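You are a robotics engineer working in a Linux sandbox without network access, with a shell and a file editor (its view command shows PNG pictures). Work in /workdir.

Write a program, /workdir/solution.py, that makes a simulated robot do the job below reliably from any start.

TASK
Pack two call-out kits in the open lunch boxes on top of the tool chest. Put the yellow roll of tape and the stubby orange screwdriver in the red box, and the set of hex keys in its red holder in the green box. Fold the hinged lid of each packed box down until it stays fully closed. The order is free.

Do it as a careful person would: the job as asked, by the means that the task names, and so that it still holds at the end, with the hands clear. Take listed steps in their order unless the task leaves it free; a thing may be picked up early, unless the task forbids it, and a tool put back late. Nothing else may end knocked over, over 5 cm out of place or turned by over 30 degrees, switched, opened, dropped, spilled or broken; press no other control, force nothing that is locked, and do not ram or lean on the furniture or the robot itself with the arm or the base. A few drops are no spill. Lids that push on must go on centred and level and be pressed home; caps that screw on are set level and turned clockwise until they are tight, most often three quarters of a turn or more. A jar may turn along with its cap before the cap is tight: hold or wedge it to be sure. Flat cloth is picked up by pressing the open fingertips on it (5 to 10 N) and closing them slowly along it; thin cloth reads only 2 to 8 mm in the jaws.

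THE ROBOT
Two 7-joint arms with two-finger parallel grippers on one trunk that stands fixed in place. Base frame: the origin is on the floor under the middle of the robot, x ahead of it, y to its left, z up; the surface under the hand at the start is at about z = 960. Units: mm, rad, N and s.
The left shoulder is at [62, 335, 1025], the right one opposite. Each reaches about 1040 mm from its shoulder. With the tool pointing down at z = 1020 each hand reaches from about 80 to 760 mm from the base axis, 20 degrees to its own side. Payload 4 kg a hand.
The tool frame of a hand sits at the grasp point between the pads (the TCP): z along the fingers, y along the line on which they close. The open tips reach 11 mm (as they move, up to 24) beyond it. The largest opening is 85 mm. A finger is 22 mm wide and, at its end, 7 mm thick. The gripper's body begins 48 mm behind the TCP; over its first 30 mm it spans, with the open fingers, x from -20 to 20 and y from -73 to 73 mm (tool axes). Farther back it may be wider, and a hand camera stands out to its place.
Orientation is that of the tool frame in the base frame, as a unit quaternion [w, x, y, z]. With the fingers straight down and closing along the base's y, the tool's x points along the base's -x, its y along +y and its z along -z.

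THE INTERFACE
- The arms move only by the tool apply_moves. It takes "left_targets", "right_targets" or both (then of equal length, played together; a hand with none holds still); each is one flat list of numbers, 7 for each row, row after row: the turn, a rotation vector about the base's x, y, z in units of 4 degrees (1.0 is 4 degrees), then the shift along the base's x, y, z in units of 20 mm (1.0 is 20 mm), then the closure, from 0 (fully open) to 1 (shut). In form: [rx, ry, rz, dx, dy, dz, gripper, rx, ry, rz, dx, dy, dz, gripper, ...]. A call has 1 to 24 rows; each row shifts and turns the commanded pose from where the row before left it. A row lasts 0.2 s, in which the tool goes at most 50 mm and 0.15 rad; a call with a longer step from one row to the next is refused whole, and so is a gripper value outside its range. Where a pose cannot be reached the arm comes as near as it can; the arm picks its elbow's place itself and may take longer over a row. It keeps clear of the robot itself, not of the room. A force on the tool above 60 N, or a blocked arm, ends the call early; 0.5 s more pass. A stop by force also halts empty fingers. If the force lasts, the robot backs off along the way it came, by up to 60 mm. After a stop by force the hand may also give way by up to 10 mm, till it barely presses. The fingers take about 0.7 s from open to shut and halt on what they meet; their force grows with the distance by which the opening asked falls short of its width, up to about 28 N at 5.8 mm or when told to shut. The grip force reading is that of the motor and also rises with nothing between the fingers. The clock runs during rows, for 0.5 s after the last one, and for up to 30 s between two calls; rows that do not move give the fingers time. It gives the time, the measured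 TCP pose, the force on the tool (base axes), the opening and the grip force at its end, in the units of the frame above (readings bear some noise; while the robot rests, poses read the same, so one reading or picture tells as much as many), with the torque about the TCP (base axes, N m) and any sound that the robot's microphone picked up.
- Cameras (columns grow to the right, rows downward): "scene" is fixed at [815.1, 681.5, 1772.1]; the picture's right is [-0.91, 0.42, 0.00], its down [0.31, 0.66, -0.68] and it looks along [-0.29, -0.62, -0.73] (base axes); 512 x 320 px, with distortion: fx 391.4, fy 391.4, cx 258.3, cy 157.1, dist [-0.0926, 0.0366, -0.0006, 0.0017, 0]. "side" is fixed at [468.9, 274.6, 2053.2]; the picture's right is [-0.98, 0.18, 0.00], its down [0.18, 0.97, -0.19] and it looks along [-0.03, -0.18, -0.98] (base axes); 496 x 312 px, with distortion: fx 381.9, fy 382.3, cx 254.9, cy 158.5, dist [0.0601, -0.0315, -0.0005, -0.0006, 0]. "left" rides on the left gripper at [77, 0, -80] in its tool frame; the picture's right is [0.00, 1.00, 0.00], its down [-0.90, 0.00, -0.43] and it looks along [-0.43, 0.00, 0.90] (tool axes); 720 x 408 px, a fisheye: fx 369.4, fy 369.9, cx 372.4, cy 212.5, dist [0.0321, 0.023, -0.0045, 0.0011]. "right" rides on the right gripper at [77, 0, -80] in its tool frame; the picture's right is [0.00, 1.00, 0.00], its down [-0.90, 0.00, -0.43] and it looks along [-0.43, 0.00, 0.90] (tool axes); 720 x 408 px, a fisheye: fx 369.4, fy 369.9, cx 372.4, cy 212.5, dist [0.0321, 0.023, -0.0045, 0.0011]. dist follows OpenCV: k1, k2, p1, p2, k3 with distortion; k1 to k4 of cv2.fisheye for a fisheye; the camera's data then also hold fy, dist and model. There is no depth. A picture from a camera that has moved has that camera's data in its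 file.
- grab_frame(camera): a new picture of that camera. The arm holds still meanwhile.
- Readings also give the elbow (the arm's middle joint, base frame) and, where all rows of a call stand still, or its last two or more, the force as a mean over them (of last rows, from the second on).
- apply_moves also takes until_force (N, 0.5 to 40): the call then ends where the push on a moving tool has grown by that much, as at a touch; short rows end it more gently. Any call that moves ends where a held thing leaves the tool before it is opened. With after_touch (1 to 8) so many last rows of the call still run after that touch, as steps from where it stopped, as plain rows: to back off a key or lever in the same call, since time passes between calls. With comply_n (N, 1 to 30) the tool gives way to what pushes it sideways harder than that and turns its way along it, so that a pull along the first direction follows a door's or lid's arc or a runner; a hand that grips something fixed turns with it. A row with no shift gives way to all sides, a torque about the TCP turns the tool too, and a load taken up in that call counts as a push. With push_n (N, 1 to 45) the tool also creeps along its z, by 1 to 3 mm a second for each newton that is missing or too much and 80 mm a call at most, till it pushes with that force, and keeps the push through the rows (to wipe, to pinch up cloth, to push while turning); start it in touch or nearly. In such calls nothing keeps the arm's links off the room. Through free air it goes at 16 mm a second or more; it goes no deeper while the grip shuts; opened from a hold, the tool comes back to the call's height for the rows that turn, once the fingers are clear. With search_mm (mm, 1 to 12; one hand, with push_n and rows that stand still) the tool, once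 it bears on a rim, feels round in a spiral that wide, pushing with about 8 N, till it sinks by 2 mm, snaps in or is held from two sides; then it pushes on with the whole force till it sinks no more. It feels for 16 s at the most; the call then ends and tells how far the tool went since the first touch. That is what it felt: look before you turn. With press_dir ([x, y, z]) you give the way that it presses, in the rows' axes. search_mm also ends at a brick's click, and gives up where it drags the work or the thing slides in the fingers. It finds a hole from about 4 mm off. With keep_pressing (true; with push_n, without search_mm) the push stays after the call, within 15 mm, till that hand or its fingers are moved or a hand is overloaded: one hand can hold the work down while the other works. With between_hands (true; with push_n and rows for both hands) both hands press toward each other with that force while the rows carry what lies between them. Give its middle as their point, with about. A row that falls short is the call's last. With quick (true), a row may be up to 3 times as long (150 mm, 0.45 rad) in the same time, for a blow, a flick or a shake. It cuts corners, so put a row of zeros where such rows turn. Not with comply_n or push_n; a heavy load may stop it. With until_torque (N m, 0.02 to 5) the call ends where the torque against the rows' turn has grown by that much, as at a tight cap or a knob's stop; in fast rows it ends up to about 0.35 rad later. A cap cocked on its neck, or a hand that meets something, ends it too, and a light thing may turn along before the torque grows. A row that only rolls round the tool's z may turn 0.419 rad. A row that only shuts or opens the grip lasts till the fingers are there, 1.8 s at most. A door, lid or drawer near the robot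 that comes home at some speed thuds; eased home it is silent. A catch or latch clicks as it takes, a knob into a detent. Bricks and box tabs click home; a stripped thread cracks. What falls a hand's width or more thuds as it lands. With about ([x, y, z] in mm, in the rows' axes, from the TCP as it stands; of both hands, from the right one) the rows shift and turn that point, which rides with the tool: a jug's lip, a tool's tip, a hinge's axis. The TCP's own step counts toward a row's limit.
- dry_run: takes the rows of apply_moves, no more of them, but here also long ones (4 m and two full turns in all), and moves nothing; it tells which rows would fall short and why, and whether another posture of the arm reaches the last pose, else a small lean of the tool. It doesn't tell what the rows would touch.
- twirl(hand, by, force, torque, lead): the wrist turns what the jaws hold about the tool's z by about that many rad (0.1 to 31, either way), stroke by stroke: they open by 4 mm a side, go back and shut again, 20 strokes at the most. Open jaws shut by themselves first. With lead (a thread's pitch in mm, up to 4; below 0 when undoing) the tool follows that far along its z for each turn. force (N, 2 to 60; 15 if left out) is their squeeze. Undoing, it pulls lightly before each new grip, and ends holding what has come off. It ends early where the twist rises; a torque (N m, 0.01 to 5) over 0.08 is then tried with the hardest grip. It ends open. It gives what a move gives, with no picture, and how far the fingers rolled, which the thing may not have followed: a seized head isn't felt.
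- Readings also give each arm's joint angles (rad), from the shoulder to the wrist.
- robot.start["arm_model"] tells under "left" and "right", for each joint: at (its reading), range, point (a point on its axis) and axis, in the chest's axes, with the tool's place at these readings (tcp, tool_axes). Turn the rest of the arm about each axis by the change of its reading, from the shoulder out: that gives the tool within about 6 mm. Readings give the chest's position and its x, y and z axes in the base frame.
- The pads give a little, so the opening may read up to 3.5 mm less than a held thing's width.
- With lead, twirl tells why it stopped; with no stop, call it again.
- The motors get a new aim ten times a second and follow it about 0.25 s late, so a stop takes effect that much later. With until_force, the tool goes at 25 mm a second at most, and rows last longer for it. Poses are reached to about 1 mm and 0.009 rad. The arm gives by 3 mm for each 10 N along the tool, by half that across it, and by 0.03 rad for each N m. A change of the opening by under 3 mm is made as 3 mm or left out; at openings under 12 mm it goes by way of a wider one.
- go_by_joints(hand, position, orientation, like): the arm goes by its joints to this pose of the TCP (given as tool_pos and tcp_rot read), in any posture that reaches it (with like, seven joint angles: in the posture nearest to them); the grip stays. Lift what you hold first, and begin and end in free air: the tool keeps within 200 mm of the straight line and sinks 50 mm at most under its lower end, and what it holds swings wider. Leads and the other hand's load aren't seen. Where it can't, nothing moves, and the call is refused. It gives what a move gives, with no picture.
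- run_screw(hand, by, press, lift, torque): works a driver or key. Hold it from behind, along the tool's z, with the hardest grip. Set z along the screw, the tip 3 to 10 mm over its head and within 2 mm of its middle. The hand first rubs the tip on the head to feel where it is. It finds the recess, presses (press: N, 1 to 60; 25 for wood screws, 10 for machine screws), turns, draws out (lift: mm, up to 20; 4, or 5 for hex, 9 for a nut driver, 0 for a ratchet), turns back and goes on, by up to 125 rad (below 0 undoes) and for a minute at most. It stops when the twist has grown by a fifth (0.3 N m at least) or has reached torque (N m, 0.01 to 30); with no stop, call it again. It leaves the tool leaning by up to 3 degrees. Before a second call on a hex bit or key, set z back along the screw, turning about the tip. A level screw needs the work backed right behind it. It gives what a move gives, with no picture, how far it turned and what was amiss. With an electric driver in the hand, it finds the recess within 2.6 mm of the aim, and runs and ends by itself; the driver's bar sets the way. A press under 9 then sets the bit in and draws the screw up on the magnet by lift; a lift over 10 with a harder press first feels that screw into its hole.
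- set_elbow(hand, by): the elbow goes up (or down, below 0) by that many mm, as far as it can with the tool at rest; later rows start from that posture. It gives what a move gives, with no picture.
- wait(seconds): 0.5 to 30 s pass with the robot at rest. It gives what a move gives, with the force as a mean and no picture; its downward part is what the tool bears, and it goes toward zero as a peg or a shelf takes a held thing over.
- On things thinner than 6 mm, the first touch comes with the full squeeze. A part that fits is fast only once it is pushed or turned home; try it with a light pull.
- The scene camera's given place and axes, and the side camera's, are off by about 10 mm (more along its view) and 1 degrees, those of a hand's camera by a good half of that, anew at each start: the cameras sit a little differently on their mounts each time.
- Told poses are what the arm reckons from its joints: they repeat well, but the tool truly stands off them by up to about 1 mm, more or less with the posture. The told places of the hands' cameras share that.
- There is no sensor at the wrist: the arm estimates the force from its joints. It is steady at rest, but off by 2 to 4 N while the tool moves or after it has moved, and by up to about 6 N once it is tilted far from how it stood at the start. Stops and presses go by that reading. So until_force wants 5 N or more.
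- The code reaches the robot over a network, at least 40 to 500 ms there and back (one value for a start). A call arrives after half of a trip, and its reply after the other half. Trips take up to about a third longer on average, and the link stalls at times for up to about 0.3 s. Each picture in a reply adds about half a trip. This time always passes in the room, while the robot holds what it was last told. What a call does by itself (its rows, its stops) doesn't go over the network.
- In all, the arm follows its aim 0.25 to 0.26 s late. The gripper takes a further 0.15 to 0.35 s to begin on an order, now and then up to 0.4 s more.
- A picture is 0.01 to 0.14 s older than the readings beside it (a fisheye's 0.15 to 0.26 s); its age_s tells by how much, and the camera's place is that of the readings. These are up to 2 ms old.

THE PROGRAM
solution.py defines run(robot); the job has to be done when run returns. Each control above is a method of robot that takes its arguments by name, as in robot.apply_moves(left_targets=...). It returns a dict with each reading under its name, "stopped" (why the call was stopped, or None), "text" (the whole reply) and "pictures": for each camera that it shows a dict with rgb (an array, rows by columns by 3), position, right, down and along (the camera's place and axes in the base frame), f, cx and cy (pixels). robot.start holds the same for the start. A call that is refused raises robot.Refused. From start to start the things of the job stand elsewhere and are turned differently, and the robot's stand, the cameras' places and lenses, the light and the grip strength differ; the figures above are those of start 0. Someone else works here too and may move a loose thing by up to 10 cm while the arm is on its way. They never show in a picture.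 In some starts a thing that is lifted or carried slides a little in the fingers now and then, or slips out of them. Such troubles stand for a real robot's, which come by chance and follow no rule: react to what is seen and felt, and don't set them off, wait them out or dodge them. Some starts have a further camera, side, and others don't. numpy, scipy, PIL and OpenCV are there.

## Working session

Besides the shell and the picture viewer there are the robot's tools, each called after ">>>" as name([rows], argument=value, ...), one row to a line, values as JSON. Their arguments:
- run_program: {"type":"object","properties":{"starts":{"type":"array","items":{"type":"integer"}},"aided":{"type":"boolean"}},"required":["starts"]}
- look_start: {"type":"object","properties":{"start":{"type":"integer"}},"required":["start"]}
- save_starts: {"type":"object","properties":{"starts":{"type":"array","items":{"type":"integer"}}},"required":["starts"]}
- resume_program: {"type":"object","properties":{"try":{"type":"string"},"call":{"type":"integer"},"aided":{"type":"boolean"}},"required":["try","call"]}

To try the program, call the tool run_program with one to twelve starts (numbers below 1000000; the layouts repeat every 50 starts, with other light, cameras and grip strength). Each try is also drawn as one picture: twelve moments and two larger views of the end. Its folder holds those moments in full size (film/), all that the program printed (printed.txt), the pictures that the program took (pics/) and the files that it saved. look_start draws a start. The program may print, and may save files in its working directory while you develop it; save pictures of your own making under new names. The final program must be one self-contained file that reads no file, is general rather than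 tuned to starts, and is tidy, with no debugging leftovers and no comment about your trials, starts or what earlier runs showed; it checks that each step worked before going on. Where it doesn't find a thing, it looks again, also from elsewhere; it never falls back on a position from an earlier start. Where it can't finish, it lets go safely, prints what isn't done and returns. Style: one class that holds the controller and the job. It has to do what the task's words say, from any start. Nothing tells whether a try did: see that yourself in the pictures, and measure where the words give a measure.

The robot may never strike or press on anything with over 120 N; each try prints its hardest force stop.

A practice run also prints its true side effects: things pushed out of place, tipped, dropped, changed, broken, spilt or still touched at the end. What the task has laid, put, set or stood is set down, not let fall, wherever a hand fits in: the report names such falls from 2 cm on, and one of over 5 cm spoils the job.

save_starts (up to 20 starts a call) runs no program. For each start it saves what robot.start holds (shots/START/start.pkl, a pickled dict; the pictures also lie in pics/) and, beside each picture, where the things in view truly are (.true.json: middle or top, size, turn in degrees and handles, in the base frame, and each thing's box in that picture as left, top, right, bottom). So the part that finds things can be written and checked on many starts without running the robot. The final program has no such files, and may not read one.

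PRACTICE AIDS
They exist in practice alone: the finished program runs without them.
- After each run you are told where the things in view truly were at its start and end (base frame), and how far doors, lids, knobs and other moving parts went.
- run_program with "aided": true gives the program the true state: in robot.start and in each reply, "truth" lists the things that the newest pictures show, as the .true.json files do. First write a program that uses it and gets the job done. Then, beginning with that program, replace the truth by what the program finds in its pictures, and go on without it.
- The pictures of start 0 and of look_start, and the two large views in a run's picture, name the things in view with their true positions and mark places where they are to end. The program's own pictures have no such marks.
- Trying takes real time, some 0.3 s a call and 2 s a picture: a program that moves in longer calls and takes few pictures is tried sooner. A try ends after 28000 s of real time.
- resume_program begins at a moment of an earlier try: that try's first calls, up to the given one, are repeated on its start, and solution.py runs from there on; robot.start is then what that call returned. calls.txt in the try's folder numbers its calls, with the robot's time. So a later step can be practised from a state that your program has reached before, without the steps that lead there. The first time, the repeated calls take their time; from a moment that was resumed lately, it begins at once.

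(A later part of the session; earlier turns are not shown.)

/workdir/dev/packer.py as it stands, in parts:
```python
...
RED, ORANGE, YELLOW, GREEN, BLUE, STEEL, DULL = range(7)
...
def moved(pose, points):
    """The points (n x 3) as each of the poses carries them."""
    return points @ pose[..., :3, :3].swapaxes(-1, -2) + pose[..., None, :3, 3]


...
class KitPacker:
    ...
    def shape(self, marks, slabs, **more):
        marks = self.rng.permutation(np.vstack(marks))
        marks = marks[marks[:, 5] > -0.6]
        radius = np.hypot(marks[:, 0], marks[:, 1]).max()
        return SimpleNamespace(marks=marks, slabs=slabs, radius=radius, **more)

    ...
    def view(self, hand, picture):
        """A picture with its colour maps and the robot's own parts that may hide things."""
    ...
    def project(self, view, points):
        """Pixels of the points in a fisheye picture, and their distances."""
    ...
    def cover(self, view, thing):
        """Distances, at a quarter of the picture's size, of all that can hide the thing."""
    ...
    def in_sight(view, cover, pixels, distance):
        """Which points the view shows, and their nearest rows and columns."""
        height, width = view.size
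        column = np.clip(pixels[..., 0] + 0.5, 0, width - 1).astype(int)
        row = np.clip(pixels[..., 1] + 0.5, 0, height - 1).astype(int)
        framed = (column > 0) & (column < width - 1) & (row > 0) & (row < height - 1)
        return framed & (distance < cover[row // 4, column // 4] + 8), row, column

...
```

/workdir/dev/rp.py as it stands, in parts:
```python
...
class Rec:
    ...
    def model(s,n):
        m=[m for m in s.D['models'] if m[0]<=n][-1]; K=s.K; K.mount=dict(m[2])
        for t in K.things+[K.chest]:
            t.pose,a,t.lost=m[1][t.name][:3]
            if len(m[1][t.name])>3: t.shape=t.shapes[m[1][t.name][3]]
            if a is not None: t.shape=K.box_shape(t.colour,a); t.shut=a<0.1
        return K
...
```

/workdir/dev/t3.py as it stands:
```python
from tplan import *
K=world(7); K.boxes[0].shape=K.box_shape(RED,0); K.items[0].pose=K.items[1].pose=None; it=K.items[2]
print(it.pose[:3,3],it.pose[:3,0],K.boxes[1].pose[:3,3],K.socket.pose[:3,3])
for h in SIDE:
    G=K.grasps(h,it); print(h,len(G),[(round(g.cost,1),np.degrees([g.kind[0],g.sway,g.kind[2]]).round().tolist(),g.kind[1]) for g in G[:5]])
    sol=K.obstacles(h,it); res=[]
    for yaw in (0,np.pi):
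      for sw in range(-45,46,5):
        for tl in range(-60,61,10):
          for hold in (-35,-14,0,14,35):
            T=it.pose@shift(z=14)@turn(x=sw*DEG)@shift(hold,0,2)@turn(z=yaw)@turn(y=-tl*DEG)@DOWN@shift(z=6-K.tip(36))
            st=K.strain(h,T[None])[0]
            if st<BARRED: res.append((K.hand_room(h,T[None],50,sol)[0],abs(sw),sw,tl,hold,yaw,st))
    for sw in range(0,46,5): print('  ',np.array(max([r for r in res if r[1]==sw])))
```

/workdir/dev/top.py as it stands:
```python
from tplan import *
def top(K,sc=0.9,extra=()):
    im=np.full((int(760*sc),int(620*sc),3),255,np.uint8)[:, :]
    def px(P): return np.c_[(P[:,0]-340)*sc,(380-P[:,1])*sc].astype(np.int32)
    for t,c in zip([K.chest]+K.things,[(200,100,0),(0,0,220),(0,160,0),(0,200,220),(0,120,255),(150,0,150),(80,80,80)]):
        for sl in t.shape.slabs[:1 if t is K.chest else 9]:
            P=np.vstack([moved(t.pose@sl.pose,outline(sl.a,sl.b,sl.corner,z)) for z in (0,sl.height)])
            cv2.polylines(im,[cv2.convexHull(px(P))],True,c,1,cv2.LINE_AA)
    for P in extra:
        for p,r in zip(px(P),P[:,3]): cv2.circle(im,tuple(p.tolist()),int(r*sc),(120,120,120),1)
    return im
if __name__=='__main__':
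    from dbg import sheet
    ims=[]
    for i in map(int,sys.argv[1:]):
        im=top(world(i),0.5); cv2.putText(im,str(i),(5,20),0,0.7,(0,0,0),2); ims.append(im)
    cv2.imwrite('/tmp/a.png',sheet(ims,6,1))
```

View /tmp/a.png

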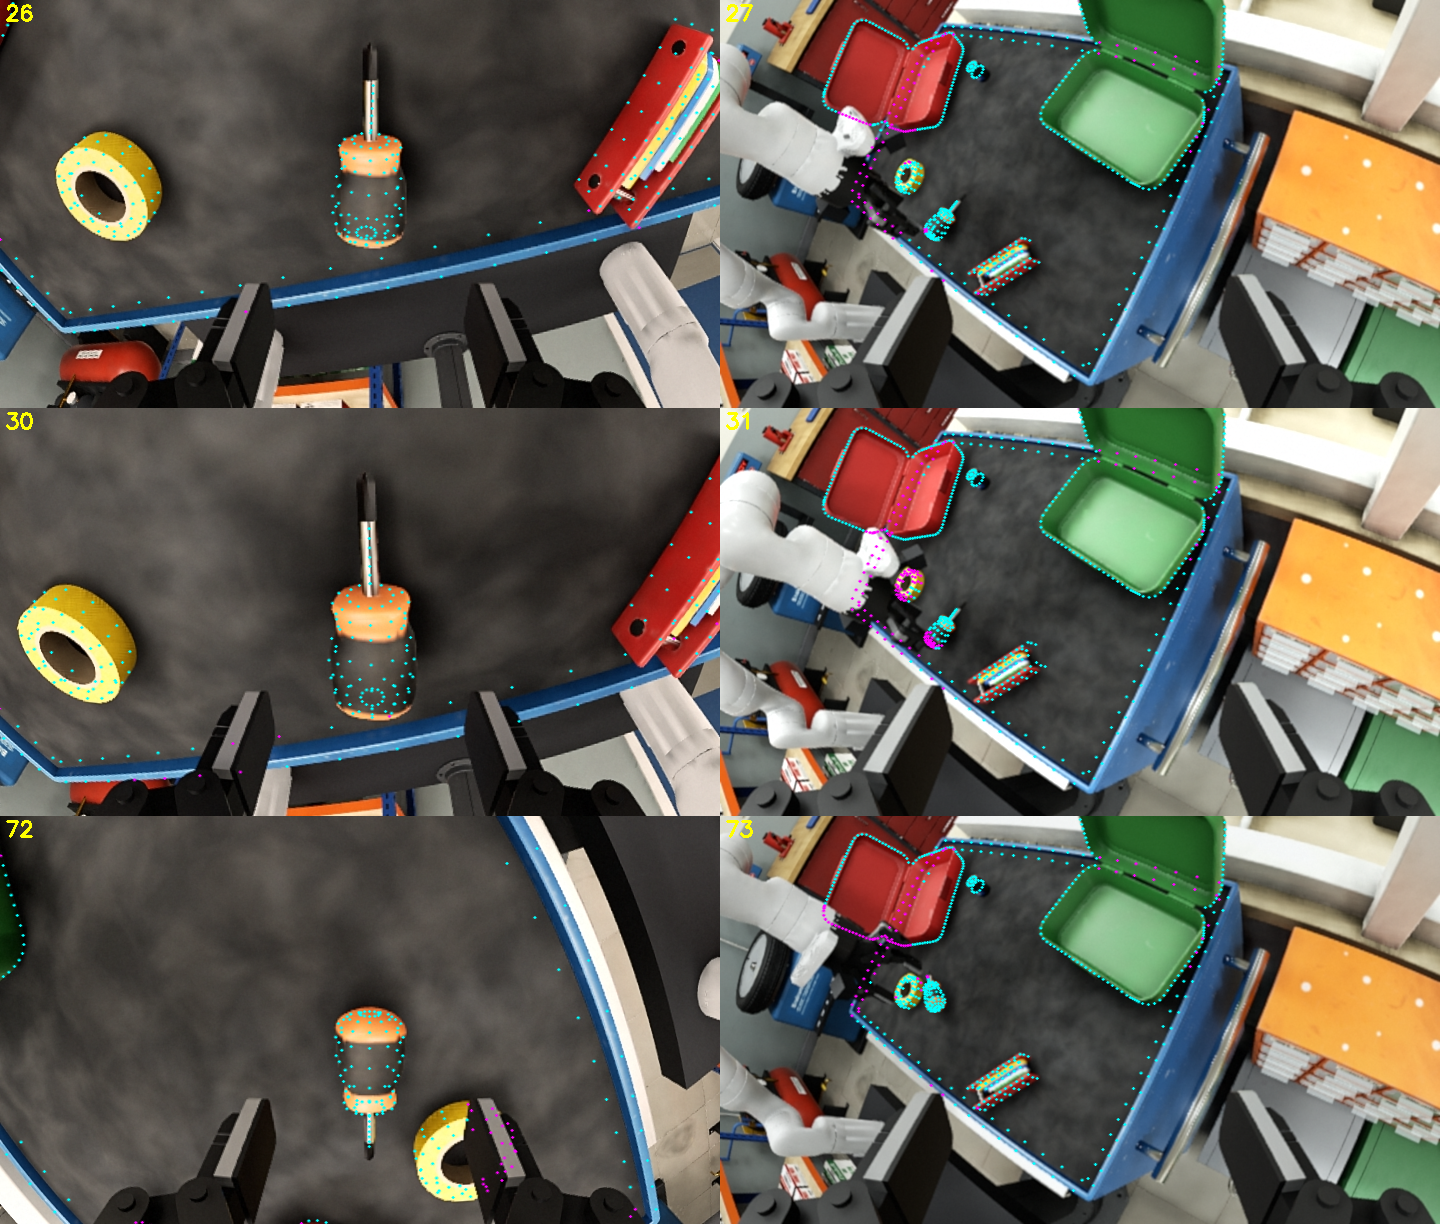

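```bash
cd /workdir/dev; OMP_NUM_THREADS=1 python3 top.py 7 1 4 5 26 22 0 2 3 6 8 9 10 11 12 13 14 15; OMP_NUM_THREADS=1 python3 t3.py
```

```text
[698. -85. 960.] [1.  0.1 0. ] [ 612. -253.  960.] [779.  40. 960.]
left 0 []
   [-15.2   0.    0.   60.  -35.    0.    0.1]
   [ -9.7   5.   -5.   60.  -35.    0.    0.3]
   [ -5.8  10.  -10.   60.  -35.    0.    0.6]
   [ -1.6  15.  -15.   60.  -35.    0.    1.4]
   [ 13.3  20.  -20.   10.   35.    0.    1.9]
   [ 18.8  25.  -25.   10.   35.    0.    0.5]
   [ 21.9  30.  -30.    0.   14.    0.    1.8]
   [ 16.5  35.  -35.    0.   14.    0.    0.6]
   [ 11.   40.  -40.    0.   35.    0.    0.9]
   [  5.5  45.  -45.    0.   35.    0.    0.3]
right 0 []
   [-7.3  0.   0.  10.  35.   0.   0.9]
   [ 2.3  5.  -5.  10.  35.   0.   1.6]
   [ -5.8  10.  -10.   60.  -35.    0.    2. ]
   [ -1.6  15.  -15.   60.  -35.    0.    1.4]
   [  3.  20. -20.  60. -35.   0.   1.]
   [  8.9  25.  -25.   40.  -35.    0.    0. ]
   [ 15.7  30.  -30.   20.   35.    0.    0.6]
   [ 15.1  35.  -35.   10.  -35.    0.    0.8]
   [  9.7  40.  -40.   10.  -35.    0.    1.8]
   [  1.9  45.  -45.   20.   14.    0.    0.9]
```

View /tmp/a.png

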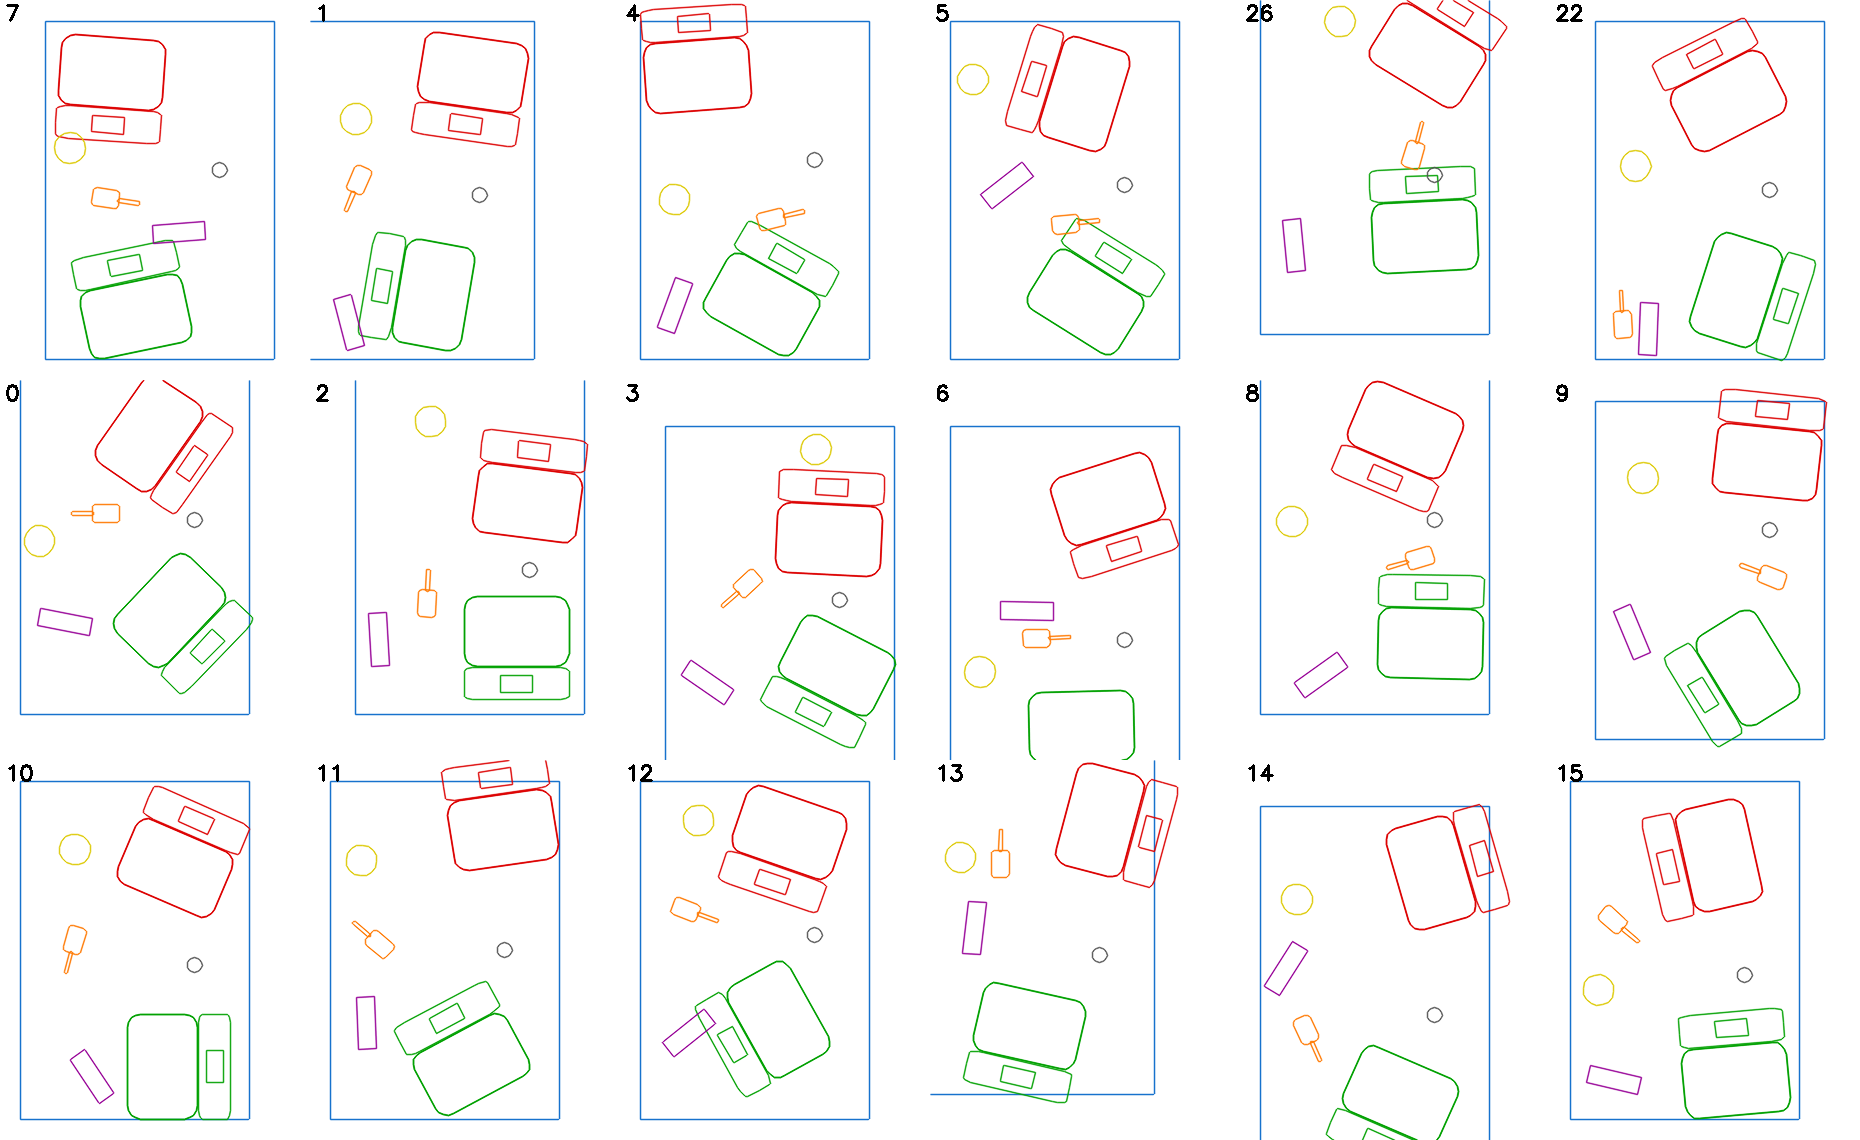

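```bash
cd /workdir; grep -v -E " mv |route" runs/011_start21/log.txt | cut -c1-170 | sed -n '150,260p' | grep -v -E "track (green|socket|red)"; echo; grep -v -E " mv |route" runs/011_start7/log.txt | cut -c1-170 | sed -n '9,110p' | grep -v -E "track (green|socket|red)"
```

```text
180   350s    track tape 0.91 0.90 [497.8 152.4 960. ]
180   350s    track screwdriver 0.76 0.75 [637.2 235.2 963. ]
180   350s    track hex key set 0.87 1.00 [ 711.9 -226.2  963. ]
180   350s    err red b[-0.4  1.8 -0.3] green[ 1.3  0.9 -0.1] tape[ 0.8  0.4 -0. ] screw[ 0.2  2.2 -0.7] hex k[-1.1  0.8 -1.1] socke[-0.1  2.2  0. ]
180   350s  folding green box left 6.68 48.00 (-96.65 -42.40 65.47 -29.26 -82.31 4.51 1.02 0.59 16.59)
186   364s    track tape 0.75 0.00 [499.8 153.9 960. ]
186   364s    track screwdriver 0.54 0.00 [638.1 230.9 963. ]
186   364s    track hex key set 0.60 0.99 [ 715.5 -221.6  963. ]
186   364s    err red b[2.  1.4 0.1] green[0.8 1.2 0. ] tape[ 0.8  0.4 -0. ] screw[ 2.7  1.5 -0.3] hex k[2.5 5.4 1.6] socke[-0.1  2.2  0. ]
188   368s    !! apply_moves stopped: None ['heard: click']
193   378s    track tape 0.75 0.00 [499.8 153.4 960. ]
193   378s    track screwdriver 0.54 0.00 [638.3 230.8 963. ]
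193   378s    err red b[ 1.9  1.5 -0. ] green[-1.   1.7  0.5] tape[ 0.8  0.4 -0. ] screw[ 2.6  1.7 -0.4] hex k[2.5 5.4 1.6] socke[-0.1  2.2  0. ]
193   378s  pressing green box right 1.32
199   391s    track tape 0.94 0.90 [497.8 151.4 960. ]
199   391s    track screwdriver 0.74 0.74 [636.3 236.1 963. ]
199   391s    err red b[-0.7  1.4 -0.3] green[ 1.  -1.   0.4] tape[ 0.8 -0.6 -0. ] screw[-0.7  3.1  1.7] hex k[2.5 5.4 1.6] socke[-1.1  1.2  0. ]
201   395s    !! apply_moves stopped: stopped in row 16 (right hand): the force on the tool changed by as much as was asked; the []
202   401s  pressed 1.88 True 0.23
202   401s  picking tape left 0 0.38 1.31 10.00 0.00 0.00 85.00 [ 0.  0. 70.]
208   413s    track tape 0.98 1.00 [497.3 152.9 960. ]
208   413s    track screwdriver 0.67 0.21 [637.  232.9 963. ]
208   413s    err red b[ 0.6  0.3 -0.1] green[ 2.3  3.4 -0.4] tape[ 0.3  0.9 -0. ] screw[0.7 1.9 1.9] hex k[2.5 5.4 1.6] socke[-1.1  1.2  0. ]
212   417s    track tape 0.99 1.00 [497.3 152.9 960. ]
212   417s    track screwdriver 0.66 0.11 [637.4 232.3 963. ]
212   417s    err red b[ 0.6  0.3 -0.1] green[ 2.3  3.2 -0.3] tape[ 0.3  0.9 -0. ] screw[0.7 1.9 1.9] hex k[2.5 5.4 1.6] socke[-1.1  1.2  0. ]
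214   422s  gripped tape 61.60
215   424s  putting tape 0 1.33 [-11.    5.2  68.9]
219   429s    track screwdriver 0.54 0.10 [640.6 234.  963. ]
219   429s    held [-0.3  0.2  0.3] {'size': [62.0, 62.0, 19.0], 'yaw': 102.0, 'tilt': 0}
219   429s    err red b[ 0.7  1.1 -0.3] green[ 2.5  3.1 -0.1] tape[ 0.3 -0.2 -0. ] screw[0.7 2.8 1.7] hex k[2.5 5.4 1.6] socke[1.4 0.7 0. ]
221   433s    !! apply_moves stopped: stopped in row 11 (left hand): the force on the tool changed by as much as was asked; the  []
222   437s  touched 1.24
227   442s    track tape 0.96 1.00 [727.6 245.7 963. ]
227   442s    track screwdriver 0.44 0.88 [636.8 234.9 963. ]
227   442s    search screwdriver 0.50 1.00 [835.3 309.2 960. ]
227   442s    err red b[ 0.7  0.9 -0.3] green[ 2.4  3.  -0. ] tape[ 0.6  0.7 -0. ] screw[0.7 2.6 1.7] hex k[2.5 5.4 1.6] socke[1.9 0.7 0. ]
246   475s    track tape 0.82 1.00 [727.5 246.1 963. ]
246   475s    search screwdriver 0.79 1.00 [635.5 234.6 963. ]
246   475s    err red b[-0.3  0.5 -0.2] green[1.6 1.3 0.2] tape[ 0.5  1.1 -0. ] screw[-1.5  1.6  0.1] hex k[2.5 5.4 1.6] socke[1.4 2.2 0. ]
246   475s  folding red box left 0.88 48.00 (1.80 -44.27 13.51 -29.65 17.06 0.29 0.54 0.05 48.35)
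252   485s    track tape 0.88 0.73 [727.7 247.6 963. ]
252   485s    track screwdriver 0.60 0.48 [635.4 235.6 963. ]
252   485s    err red b[ 0.8  1.6 -0.2] green[1.  1.6 0.3] tape[ 0.7  2.6 -0. ] screw[-0.4  2.7  0.2] hex k[2.5 5.4 1.6] socke[1.4 2.2 0. ]
254   489s    !! apply_moves stopped: None ['heard: click']
259   500s    err red b[ 0.8  0.1 -0.3] green[0.8 1.7 0.2] tape[ 0.7  2.6 -0. ] screw[-0.4  2.7  0.2] hex k[2.5 5.4 1.6] socke[1.4 2.2 0. ]
259   500s  pressing red box left 0.96
264   505s    err red b[ 0.8  0.1 -0.3] green[2.2 0.3 1. ] tape[ 0.7  2.6 -0. ] screw[-0.4  2.7  0.2] hex k[2.5 5.4 1.6] socke[0.4 1.2 0. ]
266   509s    !! apply_moves stopped: stopped in row 17 (left hand): the force on the tool changed by as much as was asked; the  []
267   515s  pressed 1.58 True 0.07
268   518s END shut [np.True_, np.True_] pics 82 real 833.01

 21    50s    err red b[-1.2 -0.  -0.3] green[-0.1  1.9 -0.3] tape[0.2 0.8 0. ] screw[0.4 0.4 0.9] hex k[-2.5 -0.2 -1.1] socke[-0.3  2.   0. ]
 21    50s  picking screwdriver left -1 0.21 0.60 0.00 0.00 -21.00 68 [ 0.  0. 70.]
 27    72s    track tape 0.72 0.33 [484.2  83.8 960. ]
 27    72s    track screwdriver 0.15 1.00 [561.6 -53.2 960. ]
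 27    72s    search screwdriver 0.93 1.00 [568.5  75.7 960. ]
 27    72s    track hex key set 0.32 0.10 [696.5 -90.9 960. ]
 27    72s    err red b[-0.8  1.9 -0.1] green[ 0.9  1.3 -0.3] tape[0.2 0.8 0. ] screw[1.5 2.7 3.1] hex k[-2.5 -0.2 -1.1] socke[-0.3  2.   0. ]
 27    72s SETBACK RuntimeError('things are not where they were round the screwdriver')
 31    76s    track tape 0.73 0.31 [483.2  83.3 960. ]
 31    76s    track screwdriver 0.93 1.00 [568.1  76.  960. ]
 31    76s    track hex key set 0.32 0.09 [696.9 -86.7 960. ]
 31    76s    err red b[-0.7  1.8 -0.1] green[ 0.9  1.3 -0.3] tape[0.2 0.8 0. ] screw[1.1 3.  3.1] hex k[-2.5 -0.2 -1.1] socke[-0.3  2.   0. ]
 31    76s  picking tape left -1 2.43 1.67 -30.00 0.00 0.00 80 [-15.7  -9.1  67.6]
 37    92s    track tape 0.95 1.00 [481.2  84.3 960. ]
 37    92s    track screwdriver 0.66 0.82 [562.2  69.7 960. ]
 37    92s    track hex key set 0.40 1.00 [698.3 -85.4 960. ]
 37    92s    search hex key set 0.36 0.29 [522.  197.2 963. ]
 37    92s    err red b[-0.2  1.3 -0.4] green[ 0.8  1.4 -0.4] tape[1.2 0.3 0. ] screw[-4.8 -3.3 15.9] hex k[-2.5 -0.2 -1.1] socke[0.7 2.  0. ]
 41    98s    track tape 0.93 1.00 [481.7  84.3 960. ]
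 41    98s    track screwdriver 0.63 0.67 [555.8  81.4 960. ]
 41    98s    search hex key set 0.36 0.45 [519.8 197.7 963. ]
 41    98s    err red b[-0.2  1.7 -0. ] green[ 0.9  1.3 -0.4] tape[1.7 0.3 0. ] screw[-11.2   8.4  44.9] hex k[-2.5 -0.2 -1.1] socke[-0.3  3.   0. ]
 43   104s  gripped tape 60.30
 44   107s  putting tape -1 1.67 [-7.9 16.3 67.6]
 50   123s    track screwdriver 0.68 0.04 [569.2  74.  960. ]
 50   123s    search hex key set 0.49 0.36 [646.3 200.3 963. ]
 50   123s    held [-0.7  2.3 -0.9] {'size': [62.0, 62.0, 19.0], 'yaw': -141.0, 'tilt': 0}
 50   123s    err red b[ 0.4 -0.5 -0.6] green[ 0.8  1.4 -0.5] tape[ 0.7 -2.3  0. ] screw[-11.2   8.4  44.9] hex k[-2.5 -0.2 -1.1] socke[-0.3  3.   0. ]
 52   128s    !! apply_moves stopped: stopped in row 11 (left hand): the force on the tool changed by as much as was asked; the  []
 53   133s  touched 1.69
 58   139s    track tape 0.85 1.00 [608.9 222.6 963. ]
 58   139s    track screwdriver 0.68 0.04 [569.2  74.  960. ]
 58   139s    search hex key set 0.49 0.14 [464.1 277.3 960. ]
 58   139s    err red b[ 0.2 -0.4 -0.4] green[ 0.8  1.4 -0.5] tape[ 0.9 -2.4  0. ] screw[-11.2   8.4  44.9] hex k[-2.5 -0.2 -1.1] socke[-0.3  3.   0. ]
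 79   187s    track tape 0.92 1.00 [607.4 225.6 963. ]
 79   187s    track screwdriver 0.92 1.00 [569.6  75.8 960. ]
 79   187s    search hex key set 0.80 1.00 [696.5 -84.7 960. ]
 79   187s    err red b[-1.  -0.1 -0.3] green[ 0.3  1.6 -0.2] tape[-0.6  0.6  0. ] screw[2.6 2.8 6.8] hex k[-1.5  0.3 -1.1] socke[0.2 2.  0. ]
 79   187s  picking screwdriver right 0 5.64 0.95 28.00 18.00 -21.00 54 [  8.2 -18.   67.1]
 85   204s    track tape 0.85 1.00 [607.3 224.7 963. ]
 85   204s    track screwdriver 0.90 1.00 [569.2  77.2 960. ]
 85   204s    track hex key set 0.38 0.00 [684.  -82.8 960. ]
 85   204s    err red b[-1.   0.9 -0.1] green[ 0.3  1.6 -0.2] tape[-0.7 -0.3  0. ] screw[2.2 4.2 6.8] hex k[-1.5  0.3 -1.1] socke[0.2 2.  0. ]
 89   210s    track tape 0.85 1.00 [606.3 225.4 963. ]
 89   210s    track screwdriver 0.88 1.00 [568.5  77.1 960. ]
 89   210s    track hex key set 0.39 0.00 [685.5 -82.8 960. ]
 89   210s    err red b[-1.1  0.5 -0. ] green[-0.7  2.  -0.7] tape[-1.7  0.4  0. ] screw[1.5 4.1 8. ] hex k[-1.5  0.3 -1.1] socke[0.2 2.  0. ]
 91   216s  gripped screwdriver 31.60
 92   218s  putting screwdriver 0 0.96 [ 0.  0. 70.]
 97   230s    track tape 0.96 1.00 [607.8 226.2 963. ]
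 97   230s    track hex key set 0.35 0.00 [687.1 -67.  960. ]
 97   230s    held [-2.9  2.3 -3.8] {'size': [95.0, 36.0, 33.0], 'yaw': -146.0, 'tilt': 87}
 97   230s    err red b[-1.1  0.8  0.1] green[-0.3  1.4 -0.5] tape[-0.2  1.2  0. ] screw[ 2.9 -2.3  7. ] hex k[-1.5  0.3 -1.1] socke[0.2 2.  0. ]
 99   235s    !! apply_moves stopped: stopped in row 10 (right hand): the force on the tool changed by as much as was asked; the []
100   239s  touched 3.37
105   245s    track tape 0.96 1.00 [607.7 226.1 963. ]
105   245s    track screwdriver 0.85 1.00 [516.6 242.  963. ]
105   245s    track hex key set 0.35 0.00 [687.1 -66.9 960. ]
105   245s    err red b[-1.2  0.6  0.1] green[-0.4  1.2 -0.6] tape[-0.3  2.1  0. ] screw[ 1.6 -2.   7. ] hex k[-1.5  0.3 -1.1] socke[0.2 2.  0. ]
105   245s  folding red box left 0.94 48.00 (-5.35 -46.15 11.96 30.34 35.16 0.33 0.60 0.01 45.89)
112   263s    track tape 0.22 0.00 [608.4 225.3 963. ]
112   263s    track screwdriver 0.22 0.00 [517.3 241.2 963. ]
112   263s    track hex key set 0.32 0.10 [696.4 -91.3 960. ]
112   263s    err red b[-0.6 -0.1  0.1] green[ 1.   1.2 -0.5] tape[0.4 1.3 0. ] screw[ 2.3 -2.8  6.9] hex k[-1.5  0.3 -1.1] socke[0.2 2.  0. ]
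114   268s    !! apply_moves stopped: None ['heard: click']
```

```bash
cd /workdir/dev; OMP_NUM_THREADS=1 python3 rp.py 011_start7 36 37 40 41 85 89; cp /tmp/a.png /tmp/b.png; OMP_NUM_THREADS=1 python3 rp.py 011_start21 154 226 
```

```text
[5, 8, 11, 15, 18, 21, 26, 27, 30, 31, 36, 37, 40, 41, 49, 50, 57, 58, 63, 66, 69, 73, 76, 79, 84, 85, 88, 89, 96, 97, 104, 105, 111, 112, 118, 119, 123, 124, 132, 133, 139, 140, 144, 145, 151, 152, 157, 158, 164, 165, 169, 170, 176, 177, 182, 183, 189, 190, 195, 196, 202, 203, 208, 209, 215, 216, 220, 221, 227, 228, 233, 234, 240, 241, 245, 246, 252, 253, 257, 258, 264, 265, 269, 270, 276, 277, 282, 283, 289, 290, 295, 296, 302, 303, 308, 309, 315, 316, 321, 322, 328, 329, 332, 335, 338, 341, 345, 348, 352, 355, 358, 361, 365, 368, 373, 374, 380, 381, 386, 387, 393, 394, 398, 399, 405, 406, 410, 411, 417, 418, 423, 424, 430, 431]
[5, 8, 11, 15, 18, 21, 26, 27, 30, 31, 37, 38, 45, 46, 50, 53, 56, 60, 63, 66, 72, 73, 76, 77, 83, 84, 90, 91, 94, 97, 100, 103, 107, 110, 114, 117, 120, 123, 127, 130, 135, 136, 139, 140, 146, 147, 154, 155, 160, 161, 164, 165, 172, 173, 179, 180, 185, 186, 192, 193, 198, 199, 207, 208, 211, 212, 218, 219, 226, 227, 230, 233, 236, 240, 243, 246, 251, 252, 258, 259, 263, 264]
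```

View /tmp/b.png

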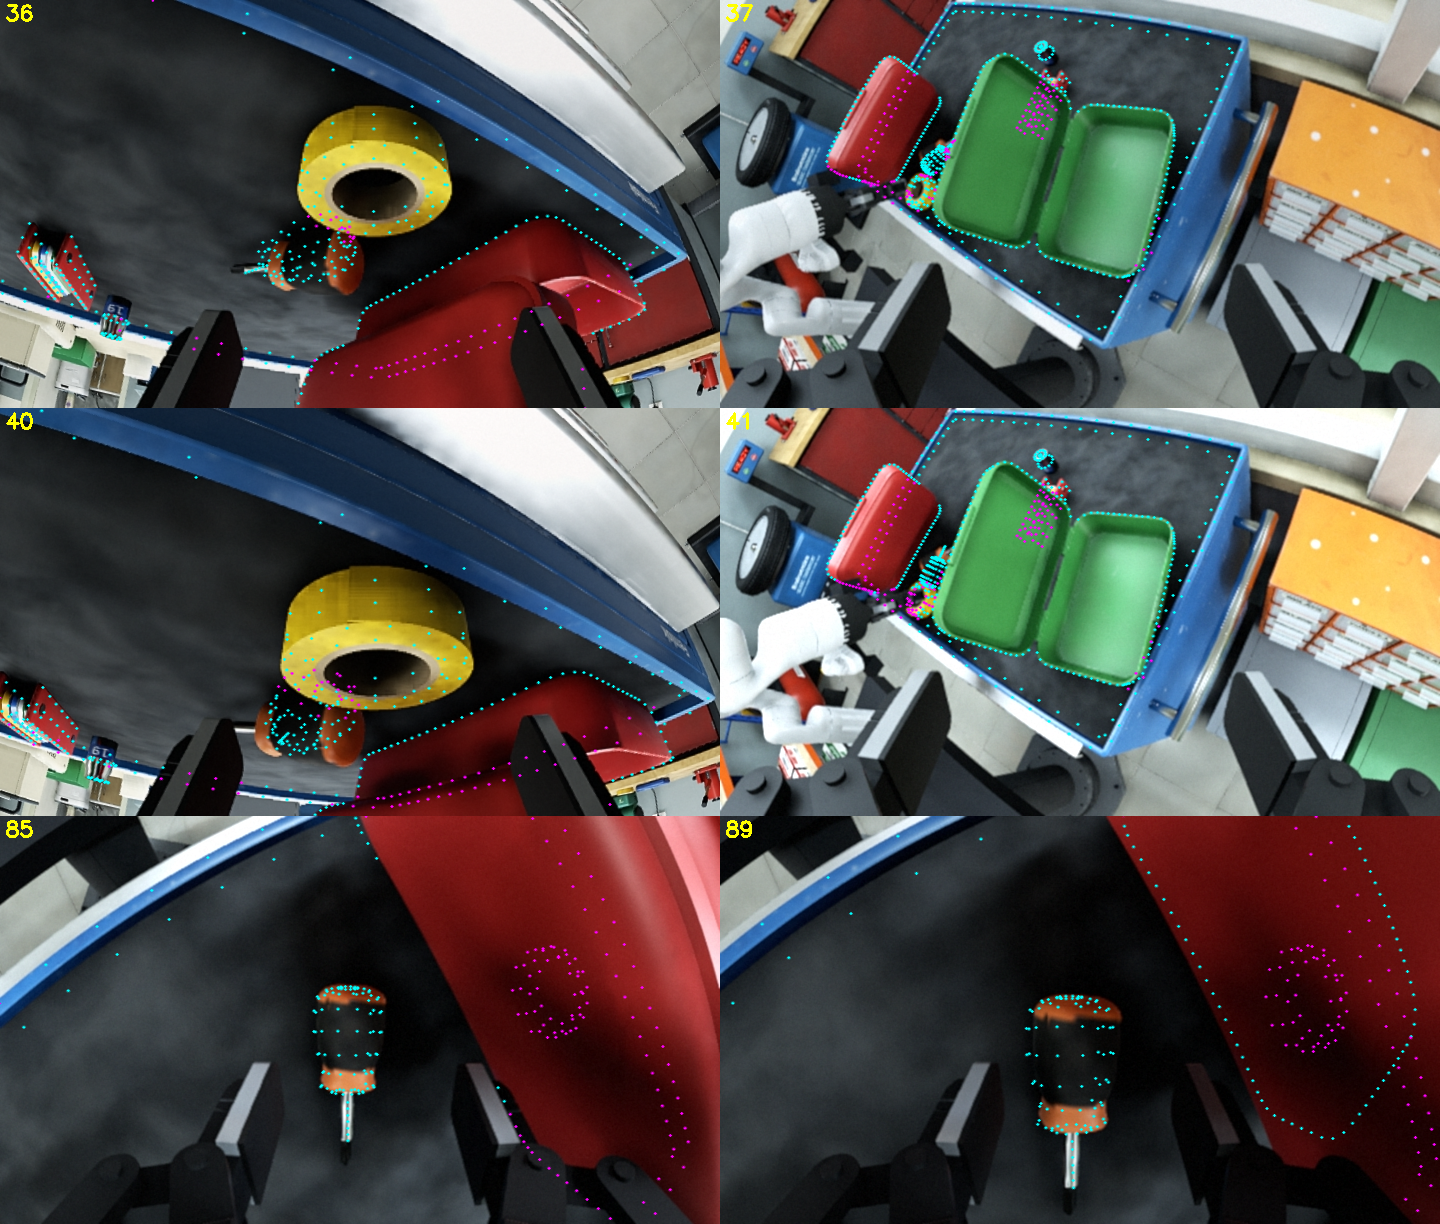

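View /tmp/a.png

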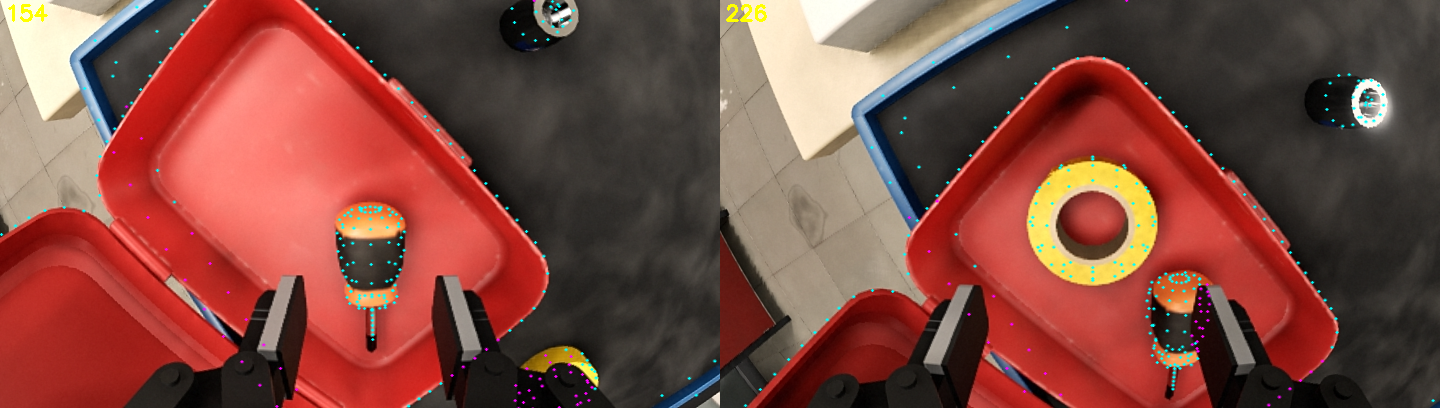

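```bash
cd /workdir; for r in 011_start21 011_start7; do grep " mv " runs/$r/log.txt | sed -E 's/.* mv (\w+) .* q (\[.*\]) dq (.*)/\3 \1 \2/' | sort -rn | head -4; done; cd dev; cat > /tmp/s.py <<'E'
import sys; sys.path.insert(0,'/workdir/dev')
from rp import *
import packer
R=Rec('011_start21')
for n in (154,160,226,251):
    K=R.model(n+1); v=R.view(n); t=K.items[1]
    rgb=cv2.GaussianBlur(v.picture['rgb'].astype(np.float32),(0,0),0.6); hue,sat,val=cv2.split(cv2.cvtColor(rgb,cv2.COLOR_RGB2HSV))
    m=t.shape.marks; px,d=K.project(v,moved(t.pose,m[:,:3])); vis,r,c=K.in_sight(v,K.cover(v,t),px,d)
    for col in (ORANGE,DULL,STEEL):
        for w in (1,0):
            s=(m[:,6]==col)&(m[:,7]==w)&vis&(m[:,5]>0.5)
            if s.any(): print(n,col,w,s.sum(),'map',(v.maps['fine'][col,r[s],c[s]]/255).mean().round(2),'sat',np.round(100*sat[r[s],c[s]].mean()),'val',val[r[s],c[s]].mean().round())
E
OMP_NUM_THREADS=1 python3 /tmp/s.py
```

```text
0.42 left [ 0.1  0.8 -0.6  1.3 -1.2  0.3 -0.1]
0.36 left [ 0.2  0.8 -0.4  1.1 -1.1  0.4 -0.3]
0.35 right [-0.1  0.8 -0.4  0.8  0.2  1.4  0.6]
0.34 right [-0.1  0.8 -0.4  0.8  0.2  1.4  0.6]
0.45 right [ 0.2  0.9 -0.6  0.9 -0.1  1.4  2.1]
0.45 right [ 0.2  0.9 -0.6  0.9 -0.1  1.4  2.1]
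0.44 right [ 0.2  0.9 -0.6  0.8 -0.1  1.4  2. ]
0.44 right [ 0.2  0.9 -0.6  0.7 -0.1  1.6  2. ]
154 1 1 14 map 0.78 sat 62.0 val 234.0
154 6 1 11 map 0.95 sat 30.0 val 56.0
154 5 1 7 map 0.26 sat 41.0 val 157.0
154 5 0 8 map 0.0 sat 68.0 val 201.0
160 1 1 14 map 0.89 sat 49.0 val 234.0
160 6 1 11 map 0.89 sat 31.0 val 90.0
160 5 1 2 map 0.97 sat 13.0 val 254.0
160 5 0 2 map 0.0 sat 64.0 val 219.0
226 1 1 13 map 0.7 sat 75.0 val 211.0
226 6 1 9 map 0.89 sat 50.0 val 39.0
226 5 1 7 map 0.02 sat 64.0 val 139.0
226 5 0 8 map 0.0 sat 75.0 val 171.0
251 1 1 9 map 0.85 sat 47.0 val 249.0
251 6 1 11 map 0.93 sat 27.0 val 91.0
```

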